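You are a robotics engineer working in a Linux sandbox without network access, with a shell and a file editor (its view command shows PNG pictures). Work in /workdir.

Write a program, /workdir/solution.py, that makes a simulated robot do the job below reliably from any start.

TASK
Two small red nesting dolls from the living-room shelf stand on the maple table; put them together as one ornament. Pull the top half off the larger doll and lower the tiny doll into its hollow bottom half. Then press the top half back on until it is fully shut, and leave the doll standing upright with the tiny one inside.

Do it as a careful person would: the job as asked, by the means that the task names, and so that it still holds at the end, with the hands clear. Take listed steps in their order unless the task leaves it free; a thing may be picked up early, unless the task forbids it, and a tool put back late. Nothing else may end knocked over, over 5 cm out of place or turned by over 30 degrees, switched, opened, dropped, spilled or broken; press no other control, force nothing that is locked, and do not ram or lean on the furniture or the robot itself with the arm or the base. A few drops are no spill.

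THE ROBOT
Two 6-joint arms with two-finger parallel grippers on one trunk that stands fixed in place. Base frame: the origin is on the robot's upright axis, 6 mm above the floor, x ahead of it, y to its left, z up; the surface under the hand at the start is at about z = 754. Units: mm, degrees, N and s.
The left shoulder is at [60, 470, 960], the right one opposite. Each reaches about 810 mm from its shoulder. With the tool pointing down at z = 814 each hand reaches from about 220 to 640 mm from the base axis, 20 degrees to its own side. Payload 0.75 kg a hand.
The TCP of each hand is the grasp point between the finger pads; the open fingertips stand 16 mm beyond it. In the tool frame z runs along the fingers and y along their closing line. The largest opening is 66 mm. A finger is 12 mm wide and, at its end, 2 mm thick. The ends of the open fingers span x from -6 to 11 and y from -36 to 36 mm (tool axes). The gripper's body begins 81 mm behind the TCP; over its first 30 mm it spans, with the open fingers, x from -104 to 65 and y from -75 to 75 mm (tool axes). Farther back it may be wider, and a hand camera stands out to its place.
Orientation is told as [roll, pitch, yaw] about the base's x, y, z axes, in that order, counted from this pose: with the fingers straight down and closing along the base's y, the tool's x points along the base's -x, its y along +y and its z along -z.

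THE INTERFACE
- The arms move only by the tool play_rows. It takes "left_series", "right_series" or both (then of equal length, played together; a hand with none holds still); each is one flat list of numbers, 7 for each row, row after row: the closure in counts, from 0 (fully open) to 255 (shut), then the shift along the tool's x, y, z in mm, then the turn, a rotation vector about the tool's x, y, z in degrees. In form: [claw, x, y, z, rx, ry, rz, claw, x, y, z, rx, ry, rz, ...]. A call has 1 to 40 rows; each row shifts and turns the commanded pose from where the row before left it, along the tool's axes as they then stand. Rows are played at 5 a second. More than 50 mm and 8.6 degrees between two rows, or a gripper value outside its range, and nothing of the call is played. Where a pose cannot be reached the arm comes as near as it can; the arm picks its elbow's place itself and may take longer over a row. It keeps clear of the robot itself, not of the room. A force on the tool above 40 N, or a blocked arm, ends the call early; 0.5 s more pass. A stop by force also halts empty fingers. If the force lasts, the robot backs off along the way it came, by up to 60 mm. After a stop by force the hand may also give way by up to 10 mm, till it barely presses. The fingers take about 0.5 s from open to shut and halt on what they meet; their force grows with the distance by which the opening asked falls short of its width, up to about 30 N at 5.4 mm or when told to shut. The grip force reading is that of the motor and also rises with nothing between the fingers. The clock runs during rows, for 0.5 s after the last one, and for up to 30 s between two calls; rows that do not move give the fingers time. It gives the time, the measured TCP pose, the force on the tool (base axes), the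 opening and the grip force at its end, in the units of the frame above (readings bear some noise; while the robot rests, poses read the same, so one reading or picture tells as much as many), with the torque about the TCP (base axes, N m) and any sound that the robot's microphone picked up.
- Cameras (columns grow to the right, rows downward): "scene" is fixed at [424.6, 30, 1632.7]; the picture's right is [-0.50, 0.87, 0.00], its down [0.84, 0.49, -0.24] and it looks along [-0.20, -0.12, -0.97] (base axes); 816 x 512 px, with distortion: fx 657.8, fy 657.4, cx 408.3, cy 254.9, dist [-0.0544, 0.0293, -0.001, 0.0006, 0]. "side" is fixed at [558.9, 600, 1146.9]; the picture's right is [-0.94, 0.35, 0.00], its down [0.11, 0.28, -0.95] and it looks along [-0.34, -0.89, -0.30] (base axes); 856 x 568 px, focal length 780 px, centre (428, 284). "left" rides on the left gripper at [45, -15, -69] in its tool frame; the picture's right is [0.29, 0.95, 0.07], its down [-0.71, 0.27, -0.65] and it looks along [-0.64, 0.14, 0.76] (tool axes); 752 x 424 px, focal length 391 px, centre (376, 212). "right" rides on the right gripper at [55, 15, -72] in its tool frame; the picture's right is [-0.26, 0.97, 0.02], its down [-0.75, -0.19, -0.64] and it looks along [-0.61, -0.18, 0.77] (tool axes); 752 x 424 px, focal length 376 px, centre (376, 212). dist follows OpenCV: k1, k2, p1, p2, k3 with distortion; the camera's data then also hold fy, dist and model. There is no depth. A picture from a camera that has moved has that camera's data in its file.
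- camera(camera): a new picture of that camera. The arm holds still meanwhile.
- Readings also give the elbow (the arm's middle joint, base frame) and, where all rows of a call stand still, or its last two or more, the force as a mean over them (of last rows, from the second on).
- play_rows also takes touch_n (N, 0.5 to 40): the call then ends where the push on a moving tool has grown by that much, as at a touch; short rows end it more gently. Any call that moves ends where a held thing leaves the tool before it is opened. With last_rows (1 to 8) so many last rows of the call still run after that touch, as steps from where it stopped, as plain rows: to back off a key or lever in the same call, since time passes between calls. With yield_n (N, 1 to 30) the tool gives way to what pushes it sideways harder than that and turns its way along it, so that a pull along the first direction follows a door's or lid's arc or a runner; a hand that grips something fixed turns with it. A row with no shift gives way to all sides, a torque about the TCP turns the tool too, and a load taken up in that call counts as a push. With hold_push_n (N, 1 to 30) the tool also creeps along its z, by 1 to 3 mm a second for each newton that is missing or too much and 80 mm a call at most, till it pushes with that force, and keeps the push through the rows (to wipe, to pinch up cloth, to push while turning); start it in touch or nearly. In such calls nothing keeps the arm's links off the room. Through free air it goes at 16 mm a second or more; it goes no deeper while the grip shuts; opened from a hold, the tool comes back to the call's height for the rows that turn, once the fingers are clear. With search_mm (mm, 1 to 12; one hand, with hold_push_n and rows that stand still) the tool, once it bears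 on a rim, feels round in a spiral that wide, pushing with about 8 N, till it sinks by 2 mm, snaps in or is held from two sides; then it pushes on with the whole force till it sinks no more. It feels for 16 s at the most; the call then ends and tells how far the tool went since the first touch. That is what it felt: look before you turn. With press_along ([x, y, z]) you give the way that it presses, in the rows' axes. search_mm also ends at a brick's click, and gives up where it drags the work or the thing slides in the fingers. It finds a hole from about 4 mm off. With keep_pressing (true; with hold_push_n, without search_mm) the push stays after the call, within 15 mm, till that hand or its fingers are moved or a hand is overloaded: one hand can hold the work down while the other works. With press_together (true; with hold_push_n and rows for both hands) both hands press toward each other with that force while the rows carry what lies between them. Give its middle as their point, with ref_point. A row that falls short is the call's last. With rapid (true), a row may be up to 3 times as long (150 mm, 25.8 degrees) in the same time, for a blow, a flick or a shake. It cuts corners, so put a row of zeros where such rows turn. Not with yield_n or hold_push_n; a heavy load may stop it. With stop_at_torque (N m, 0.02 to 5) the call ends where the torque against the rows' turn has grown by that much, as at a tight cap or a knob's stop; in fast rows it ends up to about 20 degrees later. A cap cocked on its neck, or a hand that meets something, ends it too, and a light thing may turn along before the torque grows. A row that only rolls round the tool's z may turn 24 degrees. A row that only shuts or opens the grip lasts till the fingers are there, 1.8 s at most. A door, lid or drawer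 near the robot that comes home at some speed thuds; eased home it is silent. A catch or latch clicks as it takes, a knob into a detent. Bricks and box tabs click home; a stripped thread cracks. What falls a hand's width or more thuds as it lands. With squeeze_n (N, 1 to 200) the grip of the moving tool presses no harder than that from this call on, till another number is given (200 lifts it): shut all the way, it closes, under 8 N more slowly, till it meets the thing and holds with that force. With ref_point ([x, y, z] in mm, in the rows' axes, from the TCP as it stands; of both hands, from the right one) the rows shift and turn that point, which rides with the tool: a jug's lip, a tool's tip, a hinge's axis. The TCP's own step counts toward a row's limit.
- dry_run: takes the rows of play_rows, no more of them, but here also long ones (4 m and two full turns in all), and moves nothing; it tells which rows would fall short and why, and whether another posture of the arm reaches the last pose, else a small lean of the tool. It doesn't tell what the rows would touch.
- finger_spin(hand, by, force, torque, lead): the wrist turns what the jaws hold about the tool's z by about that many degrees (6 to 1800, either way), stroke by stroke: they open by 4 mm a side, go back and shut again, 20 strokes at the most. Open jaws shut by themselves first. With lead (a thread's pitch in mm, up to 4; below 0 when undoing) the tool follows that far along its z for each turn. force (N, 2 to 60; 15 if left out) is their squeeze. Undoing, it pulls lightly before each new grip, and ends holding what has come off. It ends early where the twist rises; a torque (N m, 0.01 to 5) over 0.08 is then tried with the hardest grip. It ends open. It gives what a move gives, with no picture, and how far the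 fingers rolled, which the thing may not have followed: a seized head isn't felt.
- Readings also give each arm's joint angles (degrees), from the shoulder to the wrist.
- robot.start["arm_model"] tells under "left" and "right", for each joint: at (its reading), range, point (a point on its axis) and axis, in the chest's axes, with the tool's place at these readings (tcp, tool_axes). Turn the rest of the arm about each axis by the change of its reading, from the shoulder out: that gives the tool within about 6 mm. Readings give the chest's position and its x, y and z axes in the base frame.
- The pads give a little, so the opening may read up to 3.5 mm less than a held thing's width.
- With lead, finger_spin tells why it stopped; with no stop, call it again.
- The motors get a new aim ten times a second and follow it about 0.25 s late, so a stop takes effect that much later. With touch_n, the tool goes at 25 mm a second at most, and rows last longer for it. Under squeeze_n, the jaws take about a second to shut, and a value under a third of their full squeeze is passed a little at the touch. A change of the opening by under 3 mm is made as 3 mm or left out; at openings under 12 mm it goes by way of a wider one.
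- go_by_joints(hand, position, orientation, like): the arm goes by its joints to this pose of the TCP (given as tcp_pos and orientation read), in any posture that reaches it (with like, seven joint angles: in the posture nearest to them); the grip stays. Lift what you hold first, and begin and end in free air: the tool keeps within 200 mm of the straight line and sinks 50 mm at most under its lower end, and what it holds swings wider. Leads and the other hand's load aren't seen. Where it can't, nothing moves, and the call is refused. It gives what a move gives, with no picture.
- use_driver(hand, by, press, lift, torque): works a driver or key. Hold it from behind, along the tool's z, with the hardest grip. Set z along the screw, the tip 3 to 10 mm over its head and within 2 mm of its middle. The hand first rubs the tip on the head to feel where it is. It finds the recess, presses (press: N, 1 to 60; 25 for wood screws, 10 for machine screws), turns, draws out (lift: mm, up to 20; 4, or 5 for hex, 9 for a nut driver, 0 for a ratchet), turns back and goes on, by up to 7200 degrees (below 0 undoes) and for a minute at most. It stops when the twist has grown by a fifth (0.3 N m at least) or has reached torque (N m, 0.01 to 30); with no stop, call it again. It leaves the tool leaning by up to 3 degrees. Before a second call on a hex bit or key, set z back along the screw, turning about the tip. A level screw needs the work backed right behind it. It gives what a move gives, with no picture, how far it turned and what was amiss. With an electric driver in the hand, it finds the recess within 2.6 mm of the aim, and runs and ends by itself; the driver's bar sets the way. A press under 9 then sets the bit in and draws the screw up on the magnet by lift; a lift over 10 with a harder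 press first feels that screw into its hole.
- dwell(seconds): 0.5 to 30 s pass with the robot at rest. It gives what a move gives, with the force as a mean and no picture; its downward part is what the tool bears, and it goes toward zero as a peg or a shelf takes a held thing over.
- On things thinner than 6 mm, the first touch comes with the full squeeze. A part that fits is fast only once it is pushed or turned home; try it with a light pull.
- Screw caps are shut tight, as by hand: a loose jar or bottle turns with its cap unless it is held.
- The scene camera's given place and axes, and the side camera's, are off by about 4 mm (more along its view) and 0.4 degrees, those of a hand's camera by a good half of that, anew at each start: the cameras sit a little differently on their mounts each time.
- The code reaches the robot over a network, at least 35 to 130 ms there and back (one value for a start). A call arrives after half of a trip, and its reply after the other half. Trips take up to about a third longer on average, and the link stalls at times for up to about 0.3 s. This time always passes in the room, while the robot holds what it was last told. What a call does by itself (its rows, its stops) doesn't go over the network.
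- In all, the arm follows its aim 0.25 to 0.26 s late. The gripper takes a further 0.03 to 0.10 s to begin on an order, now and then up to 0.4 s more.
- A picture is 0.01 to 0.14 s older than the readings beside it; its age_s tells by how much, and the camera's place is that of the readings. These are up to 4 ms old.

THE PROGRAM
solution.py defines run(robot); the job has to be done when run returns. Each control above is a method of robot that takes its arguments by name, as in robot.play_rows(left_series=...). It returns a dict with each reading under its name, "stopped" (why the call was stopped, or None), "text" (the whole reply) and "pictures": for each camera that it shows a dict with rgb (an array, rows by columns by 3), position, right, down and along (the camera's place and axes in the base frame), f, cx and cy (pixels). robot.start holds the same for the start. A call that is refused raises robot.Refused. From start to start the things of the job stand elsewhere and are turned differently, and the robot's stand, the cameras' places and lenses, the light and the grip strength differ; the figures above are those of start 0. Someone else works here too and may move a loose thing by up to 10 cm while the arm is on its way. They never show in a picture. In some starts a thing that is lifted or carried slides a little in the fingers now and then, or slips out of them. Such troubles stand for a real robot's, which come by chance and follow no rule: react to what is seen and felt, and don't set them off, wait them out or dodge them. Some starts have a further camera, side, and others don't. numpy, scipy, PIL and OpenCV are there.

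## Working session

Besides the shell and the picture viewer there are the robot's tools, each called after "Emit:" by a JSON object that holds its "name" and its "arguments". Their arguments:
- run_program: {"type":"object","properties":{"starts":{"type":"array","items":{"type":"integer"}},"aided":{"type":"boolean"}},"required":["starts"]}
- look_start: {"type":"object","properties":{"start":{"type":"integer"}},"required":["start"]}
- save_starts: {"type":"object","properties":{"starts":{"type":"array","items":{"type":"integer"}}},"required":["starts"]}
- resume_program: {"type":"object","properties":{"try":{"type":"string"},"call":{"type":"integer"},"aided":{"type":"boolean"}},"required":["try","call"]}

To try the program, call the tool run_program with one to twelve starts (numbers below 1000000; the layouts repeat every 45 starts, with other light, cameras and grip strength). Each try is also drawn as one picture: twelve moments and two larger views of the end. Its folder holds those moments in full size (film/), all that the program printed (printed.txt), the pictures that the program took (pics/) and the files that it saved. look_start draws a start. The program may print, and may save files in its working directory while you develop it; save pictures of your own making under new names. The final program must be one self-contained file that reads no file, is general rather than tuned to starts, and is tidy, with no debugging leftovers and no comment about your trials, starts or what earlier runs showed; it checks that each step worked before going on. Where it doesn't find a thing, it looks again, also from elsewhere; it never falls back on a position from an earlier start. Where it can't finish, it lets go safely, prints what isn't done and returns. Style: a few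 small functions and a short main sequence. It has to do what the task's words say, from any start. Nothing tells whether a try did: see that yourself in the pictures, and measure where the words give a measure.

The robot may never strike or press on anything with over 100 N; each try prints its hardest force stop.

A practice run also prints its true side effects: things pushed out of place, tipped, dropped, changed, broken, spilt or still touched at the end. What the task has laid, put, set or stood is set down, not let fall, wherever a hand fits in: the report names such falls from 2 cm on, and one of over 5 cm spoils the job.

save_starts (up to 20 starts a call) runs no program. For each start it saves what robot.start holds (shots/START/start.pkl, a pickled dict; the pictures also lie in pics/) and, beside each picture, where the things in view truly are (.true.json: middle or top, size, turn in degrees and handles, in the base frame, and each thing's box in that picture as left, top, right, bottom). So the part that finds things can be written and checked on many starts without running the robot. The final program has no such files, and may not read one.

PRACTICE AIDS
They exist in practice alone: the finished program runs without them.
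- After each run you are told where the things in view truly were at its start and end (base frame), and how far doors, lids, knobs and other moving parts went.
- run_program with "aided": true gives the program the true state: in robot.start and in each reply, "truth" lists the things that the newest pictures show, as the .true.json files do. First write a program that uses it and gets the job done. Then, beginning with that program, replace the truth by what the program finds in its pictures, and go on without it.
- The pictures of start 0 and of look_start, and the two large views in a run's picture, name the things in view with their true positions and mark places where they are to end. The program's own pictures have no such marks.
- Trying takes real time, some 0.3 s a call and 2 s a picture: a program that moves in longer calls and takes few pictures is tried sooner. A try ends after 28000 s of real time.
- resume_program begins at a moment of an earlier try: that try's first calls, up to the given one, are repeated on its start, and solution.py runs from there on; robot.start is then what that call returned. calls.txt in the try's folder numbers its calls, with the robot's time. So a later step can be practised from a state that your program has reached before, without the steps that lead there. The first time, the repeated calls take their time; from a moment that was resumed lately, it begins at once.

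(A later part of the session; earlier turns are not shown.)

```bash
cd /workdir && wc -l src/*.py && cat src/1_head.py src/2_vis.py
```

```text
   53 src/1_head.py
  226 src/2_vis.py
  242 src/3_arm.py
  115 src/4_plan.py
  681 src/5_job.py
   53 src/dbg.py
 1370 total
"""Nests the tiny doll in the larger one.

One hand, the holder, keeps the larger doll's bottom half (the cup) still. The other, the worker,
pulls the top off, stands it aside, lowers the tiny doll into the cup and presses the top back on.
The arms' readings are too coarse for this, so each step is guided and checked by fitting the
dolls' shape to pictures. Units: mm, degrees and N.
"""
from collections import namedtuple
from contextlib import suppress
from itertools import product

import cv2
import numpy as np
from numpy.linalg import norm
from scipy.interpolate import PchipInterpolator
from scipy.ndimage import binary_fill_holes, map_coordinates
from scipy.optimize import linear_sum_assignment
from scipy.spatial.transform import Rotation

UP = np.array([0.0, 0.0, 1.0])
FLAT = np.array([1.0, 1.0, 0.0])
LEVEL = np.eye(3)


class Trouble(Exception):
    """A step did not work."""


def unit(v):
    return v / norm(v, axis=-1, keepdims=True)


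def cheapest(options):
    return min(options, key=lambda option: option[0])


def turn(axes, degrees):
    return Rotation.from_euler(axes, degrees, degrees=True).as_matrix()


def azimuth(R):
    """Where the z axis points to, seen from above."""
    return np.degrees(np.arctan2(R[1, 2], R[0, 2]))


def rotvec(R):
    return Rotation.from_matrix(R).as_rotvec(degrees=True)


def matrix(vector):
    return Rotation.from_rotvec(vector, degrees=True).as_matrix()


# ---------------------------------------------------------------- seeing

# The dolls' profile, in parts of their height.
HEIGHTS = np.r_[np.linspace(0, 0.95, 20), 0.98, 0.995, 1]
RADII = np.array([.21, .2264, .2415, .2562, .2698, .2796, .2848, .287, .2862, .2826, .2768, .269,
                  .257, .2418, .229, .2199, .2121, .2008, .1797, .1356, .0863, .043, 0])
ARC = np.r_[0, np.cumsum(np.hypot(np.diff(HEIGHTS), np.diff(RADII)))]
PROFILE = PchipInterpolator(ARC, np.c_[RADII, HEIGHTS])
BELLY, SEAM, LIP, GOLD_BANDS = 2 * RADII.max(), 0.451, 0.053, (0.064, 0.633)
MOUTH_RADIUS, MOUTH_HEIGHT = 0.222, 0.51
CIRCLE = np.array([[np.cos(a), np.sin(a), 0] for a in np.arange(0, 2 * np.pi, 0.09)])

# A part's size against the larger doll, its stretch of the profile, and its tilt when it lies.
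Part = namedtuple("Part", "name scale low high lying")
DOLL, TINY = Part("larger doll", 1, 0, 1, 92), Part("tiny doll", 0.654, 0, 1, 98)
TOP, CUP = Part("top half", 1, SEAM, 1, 106), Part("bottom half", 1, 0, SEAM, 80)

# How well a part matches a picture (0 to 1), the middle of its base and its axes.
Fit = namedtuple("Fit", "score p R")

# Corners of a fully open finger as the hand's camera sees it (tool axes).
FINGER = np.array([[-13.6, 36.8, -20.3], [-0.55, 33.2, 16], [9.05, 33.2, 16], [9.05, 35.8, 16],
                   [16.5, 51.4, -20.3]])


def flanks(eye, part):
    """Points and normals where the line of sight grazes a part of unit size."""
    ends = np.interp([part.low + 0.02, part.high - 0.002], HEIGHTS, ARC)
    arc = np.linspace(*ends, int(60 * (part.high - part.low)))
    (r, z), (dr, dz) = PROFILE(arc).T, unit(PROFILE(arc, 1)).T
    graze = (r * dz - (z - eye[2]) * dr) / (dz * norm(eye[:2]))
    r, z, dr, dz, graze = np.tile(np.array([r, z, dr, dz, graze])[:, abs(graze) < 1], 2)
    a = np.arctan2(eye[1], eye[0]) + np.arccos(graze) * np.repeat([1, -1], len(r) // 2)
    return np.c_[r * np.cos(a), r * np.sin(a), z], np.c_[dz * np.cos(a), dz * np.sin(a), -dr]


def ring(eye, z, side, radius=None):
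    """Points and normals of a ring round a part: its near side (1), its far side (-1) or all (0).

    The normals of a side point toward the part's base, and those of a whole ring outward."""
    arc = np.interp(z, HEIGHTS, ARC)
    points, (dr, dz) = (radius or PROFILE(arc)[0]) * CIRCLE + z * UP, unit(PROFILE(arc, 1))
    shown = side * ((dz * CIRCLE - dr * UP) * unit(eye - points)).sum(1) >= 0.1 * abs(side)
    return points[shown], (side or 1) * unit(np.cross(points - eye, np.cross(UP, CIRCLE)))[shown]


def outline(eye, part, size, p, R):
    """Points of a part's visible edges and bands, their normals, and which lie on a band."""
    size = size * part.scale
    eye = R.T @ (eye - p) / size + part.low * UP
    beneath = eye[2] < (0.15 if part == TOP else 0)
    edges = [flanks(eye, part), ring(eye, part.low, -1 if beneath else 1)]
    if part == TOP and beneath:
        edges.append(ring(eye, SEAM, 1))
    if part == CUP:
        points, normals = ring(eye, SEAM, 1)
        edges.append((points, -normals))
        if eye[2] > 1:
            edges.append(ring(eye, MOUTH_HEIGHT, 0, MOUTH_RADIUS))
    bands = [ring(eye, z, 1) for z in GOLD_BANDS if part.low < z < part.high]
    points, normals = map(np.vstack, zip(*edges, *bands))
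    on_band = np.arange(len(points)) >= sum(len(edge) for edge, _ in edges)
    return (points - part.low * UP) * size @ R.T + p, normals @ R.T, on_band


def raised(fit, height):
    return fit._replace(p=fit.p + height * fit.R[:, 2])


def stands(R):
    return R[2, 2] > 0.7


def best(fits):
    return max(fits, key=lambda fit: fit.score)


def robust_solve(J, miss, window, stiffness, prior=0):
    """Least squares for J x = miss that discounts outliers and leans toward a prior."""
    x = np.zeros(J.shape[1])
    for spread in window / np.array([2, 3, 4]):
        weighted = J.T * (miss <= window) / (1 + ((miss - J @ x) / spread) ** 2)
        x = np.linalg.solve(weighted @ J + np.diag(stiffness), weighted @ miss + stiffness * prior)
    return x


class View:
    """A picture with its camera. A doll is darker or redder than whatever lies behind it."""

    def __init__(self, picture, shift=0):
        self.eye = np.array(picture["position"]) + shift
        self.axes = np.array([picture[k] for k in ("right", "down", "along")])
        self.f = picture["f"]
        self.lens = (np.array([[self.f, 0, picture["cx"] - 0.5],
                               [0, picture.get("fy", self.f), picture["cy"] - 0.5], [0, 0, 1]]),
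                     np.float64(picture.get("dist", [0] * 5)))
        r, g, _ = cv2.split(cv2.GaussianBlur(np.float32(picture["rgb"]), (0, 0), 0.8))
        self.light, self.red = np.maximum(1.3 * g - 0.3 * r, -5), r - g
        self.redness = np.log((r + 15) / (g + 15))
        self.tone = cv2.GaussianBlur(np.log(g + 15) - 1.5 * self.redness, (0, 0), 2)
        self.free = np.ones(r.shape, np.uint8)

    def project(self, points):
        local = (np.atleast_2d(points) - self.eye) @ self.axes.T
        return cv2.projectPoints(local, np.zeros(3), np.zeros(3), *self.lens)[0][:, 0]

    def at_height(self, pixel, z):
        ray = np.r_[cv2.undistortPoints(np.float64([[pixel]]), *self.lens)[0, 0], 1] @ self.axes
        return self.eye + ray * (z - self.eye[2]) / min(ray[2], -0.01)

    def hide(self, corners):
        polygon = [cv2.convexHull(self.project(corners).round().astype(np.int32))]
        cv2.fillPoly(self.free, polygon, 0)
        cv2.polylines(self.free, polygon, True, 0, 11)

    def slide(self, points, normals, band, window):
        """The shift across the view, within so many pixels, that best lays an outline on edges."""
        at = self.project(points)
        n = unit(self.project(points + 0.1 * normals) - at)
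        at, n = np.r_[at - 2 * n * band[:, None], (at + 2 * n)[band]], np.r_[n, -n[band]]
        pad = 2 * window + 2
        slope = np.array(np.gradient(self.tone)[::-1])
        slope *= self.free / (np.hypot(*slope) + 0.04)
        slope = np.pad(slope, [(0, 0), (pad, pad), (pad, pad)])
        near = ((at > -window) & (at < np.array(self.free.shape[::-1]) + window)).all(1)
        votes = np.zeros((2 * window + 1,) * 2, np.float32)
        for (x, y), (a, b) in zip(at[near].round().astype(int) + pad, n[near].tolist()):
            patch = slope[:, y - window:y + window + 1, x - window:x + window + 1]
            votes += a * patch[0] + b * patch[1]
        pixels = np.array(cv2.minMaxLoc(votes)[3]) - window
        return pixels @ self.axes[:2] * ((points.mean(0) - self.eye) @ self.axes[2]) / self.f

    def edges(self, points, normals, band, window):
        """For each point: pixels to its edge, pixels per mm of shift, and whether it is in view."""
        at = self.project(points)
        n = unit(self.project(points + 0.1 * normals) - at)
        steps = np.arange(-window - 3, window + 3.01, 0.25)
        probes = np.moveaxis(at[:, None] + steps[:, None] * n[:, None], 2, 0)[::-1]
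        light, red = (map_coordinates(m, probes, order=1, mode="nearest")
                      for m in (self.light, self.red))
        free = map_coordinates(self.free, probes, order=0)[:, 12:-12] > 0
        ridge = light[:, 12:-12] - np.maximum(light[:, 24:], light[:, :-24])
        darker, redder = light[:, 16:-8] - light[:, 8:-16], red[:, 8:-16] - red[:, 16:-8]
        step = np.max([darker, -darker / 2, redder], axis=0)
        strength = np.where(band[:, None], 1.5 * ridge, step) * free
        peaks = strength * (strength >= np.maximum(cv2.dilate(strength, np.ones((1, 9))), 5))
        merit = peaks / (peaks + 10) * (2 - (steps[12:-12] / window) ** 2)
        seen = free[:, free.shape[1] // 2]
        miss = np.where(seen & peaks.any(1), steps[12:-12][merit.argmax(1)], 1e3)
        J = np.stack([10 * ((self.project(points + 0.1 * d) - at) * n).sum(1) for d in LEVEL], 1)
        return miss, J, seen

    def refine(self, part, size, p, R, windows=(9, 6, 4, 3, 2, 3)):
        """Settles a part's pose on the nearby edges."""
        expected, stiffness = R, np.repeat([0.01, 0.9, 0.9 if stands(R) else 0.02], [3, 2, 1])
        for window in windows:
            points, normals, band = outline(self.eye, part, size, p, R)
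            if len(points) < 10 or (p - self.eye) @ self.axes[2] < 30:
                return Fit(0, p, R)
            miss, J, seen = self.edges(points, normals, band, window)
            J = np.c_[J, np.radians(np.cross(points - p, J))]
            x = robust_solve(J, miss, window, stiffness, np.r_[0, 0, 0, rotvec(expected @ R.T)])
            p, R = p + x[:3], matrix(x[3:]) @ R
        return Fit((abs(miss) < 1.1).sum() / max(seen.sum(), min(0.6 * len(seen), 75)), p, R)

    def fit(self, part, size, p, R, doubt, rise=np.inf):
        """The best pose of a part within about `doubt` mm of p, and within `rise` of its height."""
        half = R[:, 2] * size * part.scale * (part.high - part.low) / 2
        sight, fits = p + half - self.eye, [Fit(0, p, R), self.refine(part, size, p, R)]
        depths = int(doubt / norm(sight) / 0.06) + 1
        for k in range(-depths, depths + 1):
            guess = p + sight * (1.06 ** k - 1)
            for window in (int(doubt * self.f / norm(sight)), 8):
                guess = guess + self.slide(*outline(self.eye, part, size, guess, R), window)
            fits.append(self.refine(part, size, guess, R))
        return best(fit for fit in fits if norm(fit.p - p) < 1.5 * doubt + 5 and abs(fit.p - p)[2] < rise)

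    def redness_at(self, points):
        return map_coordinates(self.redness, self.project(points).T[::-1], order=1)

    def shows_head(self, place):
        """Whether a place is clearly redder than what is round it."""
        inner, outer = (self.redness_at(place + r * CIRCLE @ self.axes).mean() for r in (3, 14))
        print("   head %.2f" % (inner - outer))  # DEBUG
        return inner > outer + 0.09

    def clutter(self, place):
        """A cost that grows as the table round a place is less evenly coloured."""
        patch = [place + (x, y, 0) for x, y in product(range(-25, 26, 5), repeat=2)]
        return min((self.redness_at(patch).std() / 0.08) ** 2, 3)

    def books(self, z):
        """Discs (x, y, radius) that cover the large red things at about that height."""
        red = np.uint8(self.redness > np.median(self.redness[self.light > self.light.mean()]) + 0.3)
        for operation in (cv2.MORPH_CLOSE, cv2.MORPH_OPEN):
            red = cv2.morphologyEx(red, operation, np.ones((31, 31), np.uint8))
        places = [self.at_height(12 * pixel[::-1], z) for pixel in np.argwhere(red[::12, ::12])]
        return np.reshape([(x, y, 12) for x, y, _ in places], (-1, 3))

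    def heads(self, z):
        """Place and diameter of each small, dark red spot at about that height, roundest first."""
        blurred = cv2.GaussianBlur(self.redness, (0, 0), 3.5)
        excess = cv2.morphologyEx(blurred, cv2.MORPH_TOPHAT, np.ones((61, 61), np.uint8))
        peaks = (blurred == cv2.dilate(blurred, np.ones((15, 15), np.uint8))) & (excess > 0.1)
        grid, found = np.mgrid[-30:31, -30:31], []
        r = np.hypot(*grid)
        for peak in np.argwhere(peaks & (self.free > 0)):
            scale = self.f / ((self.at_height(peak[::-1], z) - self.eye) @ self.axes[2])
            pixels = peak[:, None, None] + scale * grid
            redness, light = (cv2.medianBlur(map_coordinates(m, pixels, order=1, mode="nearest"), 5)
                              for m in (self.redness, self.light))
            core, ring = r < 5, abs(r - 27) < 3
            redness -= np.median(redness[ring])
            contrast, mottle = np.median(redness[core]), np.percentile(abs(redness[ring]), 60)
            shade = np.median(light[core]) / max(np.median(light[ring]), 1)
            if scale > 0.3 and 0.11 < contrast < 0.62 and mottle < 0.1 and shade < 0.78:
                labels = cv2.connectedComponents(np.uint8(redness > contrast / 2), connectivity=4)[1]
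                spot = binary_fill_holes(labels == np.bincount(labels[core])[1:].argmax() + 1)
                diameter = 2 * np.sqrt(spot.sum() / np.pi)
                spread = np.sqrt(8 * grid[:, spot].var(axis=1).sum()) / diameter
                place = self.at_height(pixels[::-1, spot].mean(1), z)
                if 11 < diameter < 33 and spread < 1.4 and all(norm(place - s[1]) > 12 for s in found):
                    found.append((spread + 0.1 * shade, place, diameter))
        return [spot[1:] for spot in sorted(found, key=lambda spot: spot[0])]
```

```bash
cd /workdir && cat src/3_arm.py src/4_plan.py
```

```text
# ---------------------------------------------------------------- moving

FLANGE = np.array([[0, 0, 1.0], [0, 1, 0], [-1, 0, 0]])
UPPER_ARM, FOREARM, HAND = np.array([59.55, 0, 300]), 300.0, 199.75
PAD_GIVE = 0.8  # in a light grip the opening reads so much too small
TIP = np.array([9.0, 0, 16])  # the fingertips' lower corner (tool axes)

# Per joint: the lead that its aim needs against weight and friction, and its N m per degree.
SAG = np.array([0, -0.65, 0.06, -0.1, -0.25, 0])
FRICTION = np.array([0.18, 1.3, 0.38, 0.12, 0.19, 0.15])
STIFFNESS = np.array([3.8, 2.5, 5, 0.5, 4, 1])


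def attitude(heading, pitch):
    """Axes of a tool that points along a heading, so far below level, with its camera beneath."""
    return turn("ZY", [heading, pitch]) @ FLANGE


class Link:
    """The robot's controls, with its newest readings and the poses that the hands were told."""

    def __init__(self, robot, listener):
        self.robot, self.listener = robot, listener
        self.reading, self.aims = dict(robot.start), {}

    def call(self, control, **arguments):
        try:
            reply = getattr(self.robot, control)(**arguments)
        except self.robot.Refused as refusal:
            raise Trouble(f"the robot refused: {refusal}")
        self.reading.update(reply)
        self.listener(str(reply.get("heard")))
        if reply.get("stopped"):
            self.aims = {hand: aim for hand, aim in self.aims.items()
                         if f"{hand}_series" not in arguments and f"{hand} hand" not in reply["stopped"]}
            raise Trouble(reply["stopped"])
        return reply

    def picture(self, camera):
        return self.call("camera", camera=camera)["pictures"][camera]


class Arm:
    """One arm with its gripper and camera, steered joint by joint."""

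    def __init__(self, link, name):
        self.link, self.name, self.reading = link, name, link.reading
        self.side = 1 if name == "right" else -1
        self.mirror = np.array([self.side, 1, 1, self.side, 1, self.side])
        self.shoulder = np.array([60, -470.0 * self.side, 960])
        self.part = self.held = None  # what the hand holds, and its fit in the tool's axes
        self.failures = []  # places and headings at which a grip went wrong
        self.obstacles = np.zeros((0, 3))  # discs for the hand to keep clear of
        self.claw, self.sag, self.practice = 0, SAG.copy(), np.zeros(6)
        # How the room appears shifted and tilted to this arm, whose readings are not true.
        self.bias, self.tilt = np.zeros(3), LEVEL
        self.camera_shift = self.calibrate()

    @property
    def pos(self):
        return np.array(self.reading[self.name + "_tcp_pos"])

    @property
    def axes(self):
        return turn("xyz", self.reading[self.name + "_orientation"]) * [-1, 1, -1]

    @property
    def heading(self):
        return azimuth(self.axes)

    @property
    def aim(self):
        return self.link.aims.get(self.name) or (self.pos, self.axes)

    @property
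    def width(self):
        return self.reading[self.name + "_grip_width"]

    @property
    def joints(self):
        return self.ik(self.pos, self.axes, np.delete(self.reading[self.name + "_joint angles"], 2))

    @property
    def load(self):
        """Where the held part is by this arm's readings."""
        return Fit(self.held.score, self.pos + self.axes @ self.held.p, self.axes @ self.held.R)

    @load.setter
    def load(self, fit):
        self.held = Fit(fit.score, self.axes.T @ (fit.p - self.pos), self.axes.T @ fit.R)

    @property
    def tip_height(self):
        """How far the fingertips are above the held part's base."""
        return self.held.R[:, 2] @ (TIP - self.held.p)

    def fk(self, q):
        q = q * self.mirror
        upper = turn("ZY", q[:2])
        fore = upper @ turn("Y", q[2] - 90)
        hand = fore @ turn("XYX", q[3:])
        return self.shoulder + upper @ UPPER_ARM + FOREARM * fore[:, 0] + HAND * hand[:, 0], hand @ FLANGE

    def ik(self, p, R, like=None):
        """Joint angles for a pose, or the outstretched arm for one that is too far off."""
        wrist, upper = p - HAND * R[:, 2] - self.shoulder, norm(UPPER_ARM)
        far = min(norm(wrist), upper + FOREARM - 0.1)
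        swing, lean, crook = np.degrees(np.arctan2([wrist[1], norm(wrist[:2]), UPPER_ARM[0]],
                                                   [wrist[0], wrist[2], UPPER_ARM[2]]))
        lift = lean - crook - np.degrees(np.arccos((upper**2 + far**2 - FOREARM**2) / (2 * upper * far)))
        elbow = crook + np.degrees(np.arccos((far**2 - upper**2 - FOREARM**2) / (2 * upper * FOREARM)))
        fore = turn("ZY", [swing, lift + elbow - 90])
        hand = Rotation.from_matrix(fore.T @ R @ FLANGE.T).as_euler("XYX", degrees=True)
        q = np.r_[swing, lift, elbow, hand] * self.mirror
        flipped = np.r_[q[:3], q[3] % 360 - 180, -q[4], q[5] % 360 - 180]
        return flipped if like is not None and norm(flipped - like) < norm(q - like) else q

    def jacobian(self):
        """The TCP's mm per degree of each joint."""
        q = self.joints
        return np.array([self.fk(q + d)[0] - self.fk(q - d)[0] for d in 0.5 * np.eye(6)]).T

    def play(self, poses, **options):
        """Plays one row for each pose."""
        for first in range(0, len(poses), 40):
            (at, axes), rows = self.aim, []
            for p, R in poses[first:first + 40]:
                shift, spin = (axes.T @ (p - at)).round(1), rotvec(axes.T @ R).round(2)
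                rows += [self.claw, *shift.tolist(), *spin.tolist()]
                at, axes = at + axes @ shift, axes @ matrix(spin)
            self.link.call("play_rows", **{self.name + "_series": rows}, **options)
            self.link.aims[self.name] = at, axes

    def path(self, first, last, count):
        """Poses along a line between two postures. The hand stays level, and pitches down on the
        way to spare the wrist a flip; where that doesn't help, it turns as its joints do."""
        swing = [self.fk(q) for q in np.linspace(first, last, count + 1)]
        line = np.linspace(swing[0][0], swing[-1][0], count + 1)
        ends = [Rotation.from_matrix(swing[k][1] @ FLANGE.T).as_euler("ZXY", degrees=True) for k in (0, -1)]
        bow = np.outer(np.sin(np.linspace(0, np.pi, count + 1)), (0, 0, 1))
        paths = [(35, list(zip(line, [R for _, R in swing])))]
        for dip in range(0, 50, 10):
            poses = list(zip(line, turn("ZXY", np.linspace(*ends, count + 1) + dip * bow) @ FLANGE))
            jump = abs(np.diff([self.ik(*pose) for pose in poses], axis=0)).max()
            paths.append((max(jump, 10) + 0.3 * dip, poses))
        return cheapest(paths)[1]

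    def step(self, change, pace=10, push=0, free=True):
        """Turns the joints by `change`, at `pace` mm a row, bearing down with `push` newtons.

        Moves through free air teach it how far each joint sags."""
        q = self.joints
        lead = self.sag + FRICTION * np.tanh(change / 0.05)
        load = -push * np.degrees(self.jacobian()[2]) / 1000 / STIFFNESS
        count = int(max(norm(self.fk(q + change)[0] - self.pos) / pace, norm(change) / 6)) + 1
        poses = self.path(q + lead + load, q + lead + load + change, count)
        if count > 4:  # on a long way the shoulder may turn back, and its friction with it
            postures = np.array([self.ik(*pose) for pose in poses])
            way = np.tanh(np.gradient(postures[:, 1]) / 0.1)
            postures[:, 1] += self.sag[1] + FRICTION[1] * way - lead[1]
            poses = [self.fk(posture) for posture in postures]
        self.play(spaced([self.aim] + poses[count == 1:]) + poses[-1:])
        if free:
            moved = abs(change) > 0.1
            self.sag += moved * (q + change - self.joints) / np.minimum(self.practice + 1, 6)
            self.sag, self.practice = np.clip(self.sag, SAG - 2, SAG + 2), self.practice + moved

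    def nudge(self, shift, **options):
        """A small shift that leaves the sticky shoulder joint where it is."""
        weights = np.array([0.5, 0, 0.7, 1, 1, 0])
        J = self.jacobian() * weights
        self.step(weights * (J.T @ np.linalg.solve(J @ J.T + 0.3 * LEVEL, shift)), **options)

    def go(self, p, R, pace=30, **options):
        self.step(self.ik(p, R) - self.joints, pace, **options)

    def reach(self, p, R, within=0.9):
        """Goes to a pose nearby and corrects until the readings agree."""
        for _ in range(10):
            if norm(p - self.pos) > 5 or norm(rotvec(R.T @ self.axes)) > 2:
                self.go(p, R, 10)
            elif norm(p - self.pos) > within:
                self.nudge(p - self.pos)
        if norm(p - self.pos) > within + 8:
            raise Trouble(f"the {self.name} hand cannot get to {p.round()}")

    def bear(self, push):
        """Stays where it is and bears down with so many newtons."""
        self.step(np.zeros(6), push=push, free=False)

    def open(self, width=66):
        self.claw = int(np.clip((66 - width) / 0.261, 0, 255))
        self.play([self.aim] * 2)

    def shut(self, force):
        self.claw = 255
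        self.play([self.aim] * 2, squeeze_n=force)

    def let_go(self, by=14):
        """Opens the fingers a little and backs the hand away."""
        self.open(self.width + by)
        self.part = self.held = None
        for up, pace in ((10, 5), (25, 15)):
            self.go(self.pos - 25 * self.axes[:, 2] + up * UP, self.axes, pace)

    def calibrate(self):
        """The error in the camera's given place (tool axes), from how it sees the open fingers."""
        view, points, normals = View(self.reading["pictures"][self.name]), [], []
        for side, corner in product((-1, 1), (0, 1, 3)):
            a, b = (FINGER[corner:corner + 2] * [1, side, 1]) @ self.axes.T + self.pos
            points.append(a + np.linspace(0.15, 0.85, 10)[:, None] * (b - a))
            normals.append(side * unit(np.cross(b - a, points[-1] - view.eye)))
        points, normals = np.vstack(points), np.vstack(normals)
        band, fits = np.zeros(len(points), bool), []
        for shift in np.outer((0, -4, 4, -8, 8), view.axes[2]):
            shift += view.slide(points + shift, normals, band, 35)
            for window in (16, 12, 8, 5, 3):
                miss, J, _ = view.edges(points + shift, normals, band, window)
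                shift += robust_solve(J, miss, window, np.full(3, 0.05))
            fits.append(Fit((abs(miss) < 1.1).mean(), shift, LEVEL))
        return -self.axes.T @ best(fits).p

    def look(self):
        """A new picture from this hand, with its own fingers masked."""
        view = View(self.link.picture(self.name), self.axes @ self.camera_shift)
        finger = FINGER - [0, 33 - self.width / 2, 0]
        finger[[0, 4]] += [[1], [0.7]] * (finger[[0, 4]] - finger[[1, 3]])
        for side in (-1, 1):
            view.hide((finger * [1, side, 1]) @ self.axes.T + self.pos)
        return view


def spaced(poses):
    """The poses after the first, with more put in where one row would be too long."""
    filled = []
    for (p0, R0), (p1, R1) in zip(poses, poses[1:]):
        spin = rotvec(R0.T @ R1)
        count = int(max(norm(p1 - p0) / 45, norm(spin) / 8)) + 1
        filled += [(p0 + t * (p1 - p0), R0 @ matrix(t * spin)) for t in np.arange(1, count + 1) / count]
    return filled


# ---------------------------------------------------------------- planning

WORKER_PITCH, HOLDER_PITCH = 44, 36
BODY_FRONT = 255  # the least x for the gripper's body near the table
HEADINGS = range(-120, 121, 5)
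# Discs (distance behind the fingertips, radius) that cover a hand, and what of it is as low as
# the dolls when its tips are at the table or at the seam.
WHOLE_HAND = np.array([(0, 26), (30, 42), (75, 72), (115, 60)])
HAND_AT_TABLE = np.array([(0, 26), (30, 40), (50, 46), (100, 24)])
HAND_AT_SEAM = np.array([(0, 22), (25, 26), (60, 14), (100, 18)])
NOTHING = np.zeros((0, 3))
# Where the two arms' reaches overlap.
MEETING_PLACES = list(product((400, 450, 500), (-80, -40, 0, 40, 80)))

# The worker is alone where the holder cannot get to the place.
Plan = namedtuple("Plan", "cost worker holder place heading holder_heading alone")


def footprint(place, heading, shape):
    return np.c_[place[:2] - shape[:, :1] * turn("z", heading)[:2, 0], shape[:, 1]]


def disc(place, radius):
    return NOTHING if place is None else np.array([[*place[:2], radius]])


def around(place, step, radii):
    """A place, and places on circles round it."""
    return [place] + [place + r * turn("z", angle)[:, 0] for angle in range(0, 360, step) for r in radii]


def crowding(a, b):
    """A cost that grows as two sets of discs come closer than 20 mm."""
    gap = (norm(a[:, None, :2] - b[:, :2], axis=2) - a[:, 2:] - b[:, 2]).min(initial=20)
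    return (2 - gap / 10) ** 2


def strain_at(arm, p, R):
    """A cost that grows as a pose nears the arm's limits or the robot's body."""
    far, q = norm(p - HAND * R[:, 2] - arm.shoulder), abs(arm.ik(p, R))
    excess = np.maximum(0, [(far - 550) / 17, (far - 590) / 3, (280 - far) / 15, (25 - q[4]) / 10,
                            (q[4] - 85) / 5, (q[3] - 120) / 10, (q[5] - 150) / 5,
                            (BODY_FRONT - (p - 110 * R[:, 2])[0]) / 8])
    return excess @ excess


def strain(arm, place, heading, pitch):
    """The cost of a grip at a place; it grows near obstacles, and where such a grip has failed."""
    R = attitude(heading, pitch)
    failed = sum(norm(place - where) < 25 and abs(heading - how) < 12 for where, how in arm.failures)
    return (strain_at(arm, place + 20 * UP - R @ TIP, R) + (heading / 100) ** 2 + 2 * failed
            + crowding(footprint(place, heading, HAND_AT_TABLE), arm.obstacles))


def easiest_heading(worker, place, things, other_hand=NOTHING, liked=None):
    """Cost and heading of the worker's best grip at a place, among things and the other hand."""
    return min((strain(worker, place, heading, WORKER_PITCH)
                + crowding(footprint(place, heading, HAND_AT_TABLE), things)
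                + crowding(footprint(place, heading, WHOLE_HAND), other_hand)
                + (0 if liked is None else abs(heading - liked) / 60), heading)
               for heading in HEADINGS)


def plan_at(place, worker, holder, things):
    """The best way for the hands to face each other at a place, their cameras' views crossing."""
    plans = []
    for heading in HEADINGS:
        cost = strain(worker, place, heading, WORKER_PITCH)
        cost += crowding(footprint(place, heading, HAND_AT_SEAM), things)
        plans.append(Plan(cost + 15, worker, holder, place, heading, heading + 180, True))
        facing = heading - 150 * worker.side
        if facing in HEADINGS:
            cost += strain(holder, place, facing, HOLDER_PITCH)
            cost += crowding(footprint(place, facing, WHOLE_HAND), things)
            plans.append(Plan(cost, worker, holder, place, heading, facing, False))
    return cheapest(plans)


def holder_hand(plan):
    return NOTHING if plan.alone else footprint(plan.place, plan.holder_heading, WHOLE_HAND)


def plan_lying(arms, place, bearing, things):
    """The best grip on a lying part whose head points to that bearing: its cost, the arm, the
    tool's heading against that bearing, and its pitch. Only from the head's side can it stand it up."""
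    options = []
    for arm, swing, pitch in product(arms, (0, 180, -20, 20, -160, 160), range(42, 130, 12)):
        R = attitude(bearing + swing, pitch)
        hand = np.c_[place[:2] - np.outer((0, 40), R[:2, 2]), (24, 30)]
        cost = strain_at(arm, place + 25 * UP, R) + crowding(hand, things) + 3 * (swing % 180 > 0)
        options.append((cost + (abs(pitch - 126) / 8 if swing == 0 and pitch > 110 else 8), arm, swing, pitch))
    return cheapest(options)


def make_plan(arms, doll, tiny):
    """Who does what, and where: at the doll's own place, unless that is cramped or out of reach."""
    plans, things = [], disc(tiny, 11)
    for place in [doll] + [np.r_[xy, doll[2]] for xy in MEETING_PLACES]:
        for worker, holder in (arms, arms[::-1]):
            fetch = easiest_heading(worker, doll, things)[0]
            cost = 0 if place is doll else 6 + fetch + (norm(place - doll) / 90) ** 2
            if all(cost < plan.cost for plan in plans):
                plan = plan_at(place, worker, holder, things)
                if tiny is not None:
                    cost += easiest_heading(worker, tiny, disc(place, 17), holder_hand(plan))[0]
                plans.append(plan._replace(cost=plan.cost + cost))
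    return cheapest(plans)


def plan_in_turn(arms, cup, part, things):
    """Who does what where the worker takes a part before the holder comes to the cup."""
    plans = [plan_at(cup, worker, holder, things) for worker, holder in (arms, arms[::-1])]
    fetches = [easiest_heading(plan.worker, part, np.r_[things, disc(cup, 17)])[0] for plan in plans]
    return cheapest(plan._replace(cost=plan.cost + fetch) for plan, fetch in zip(plans, fetches))
```

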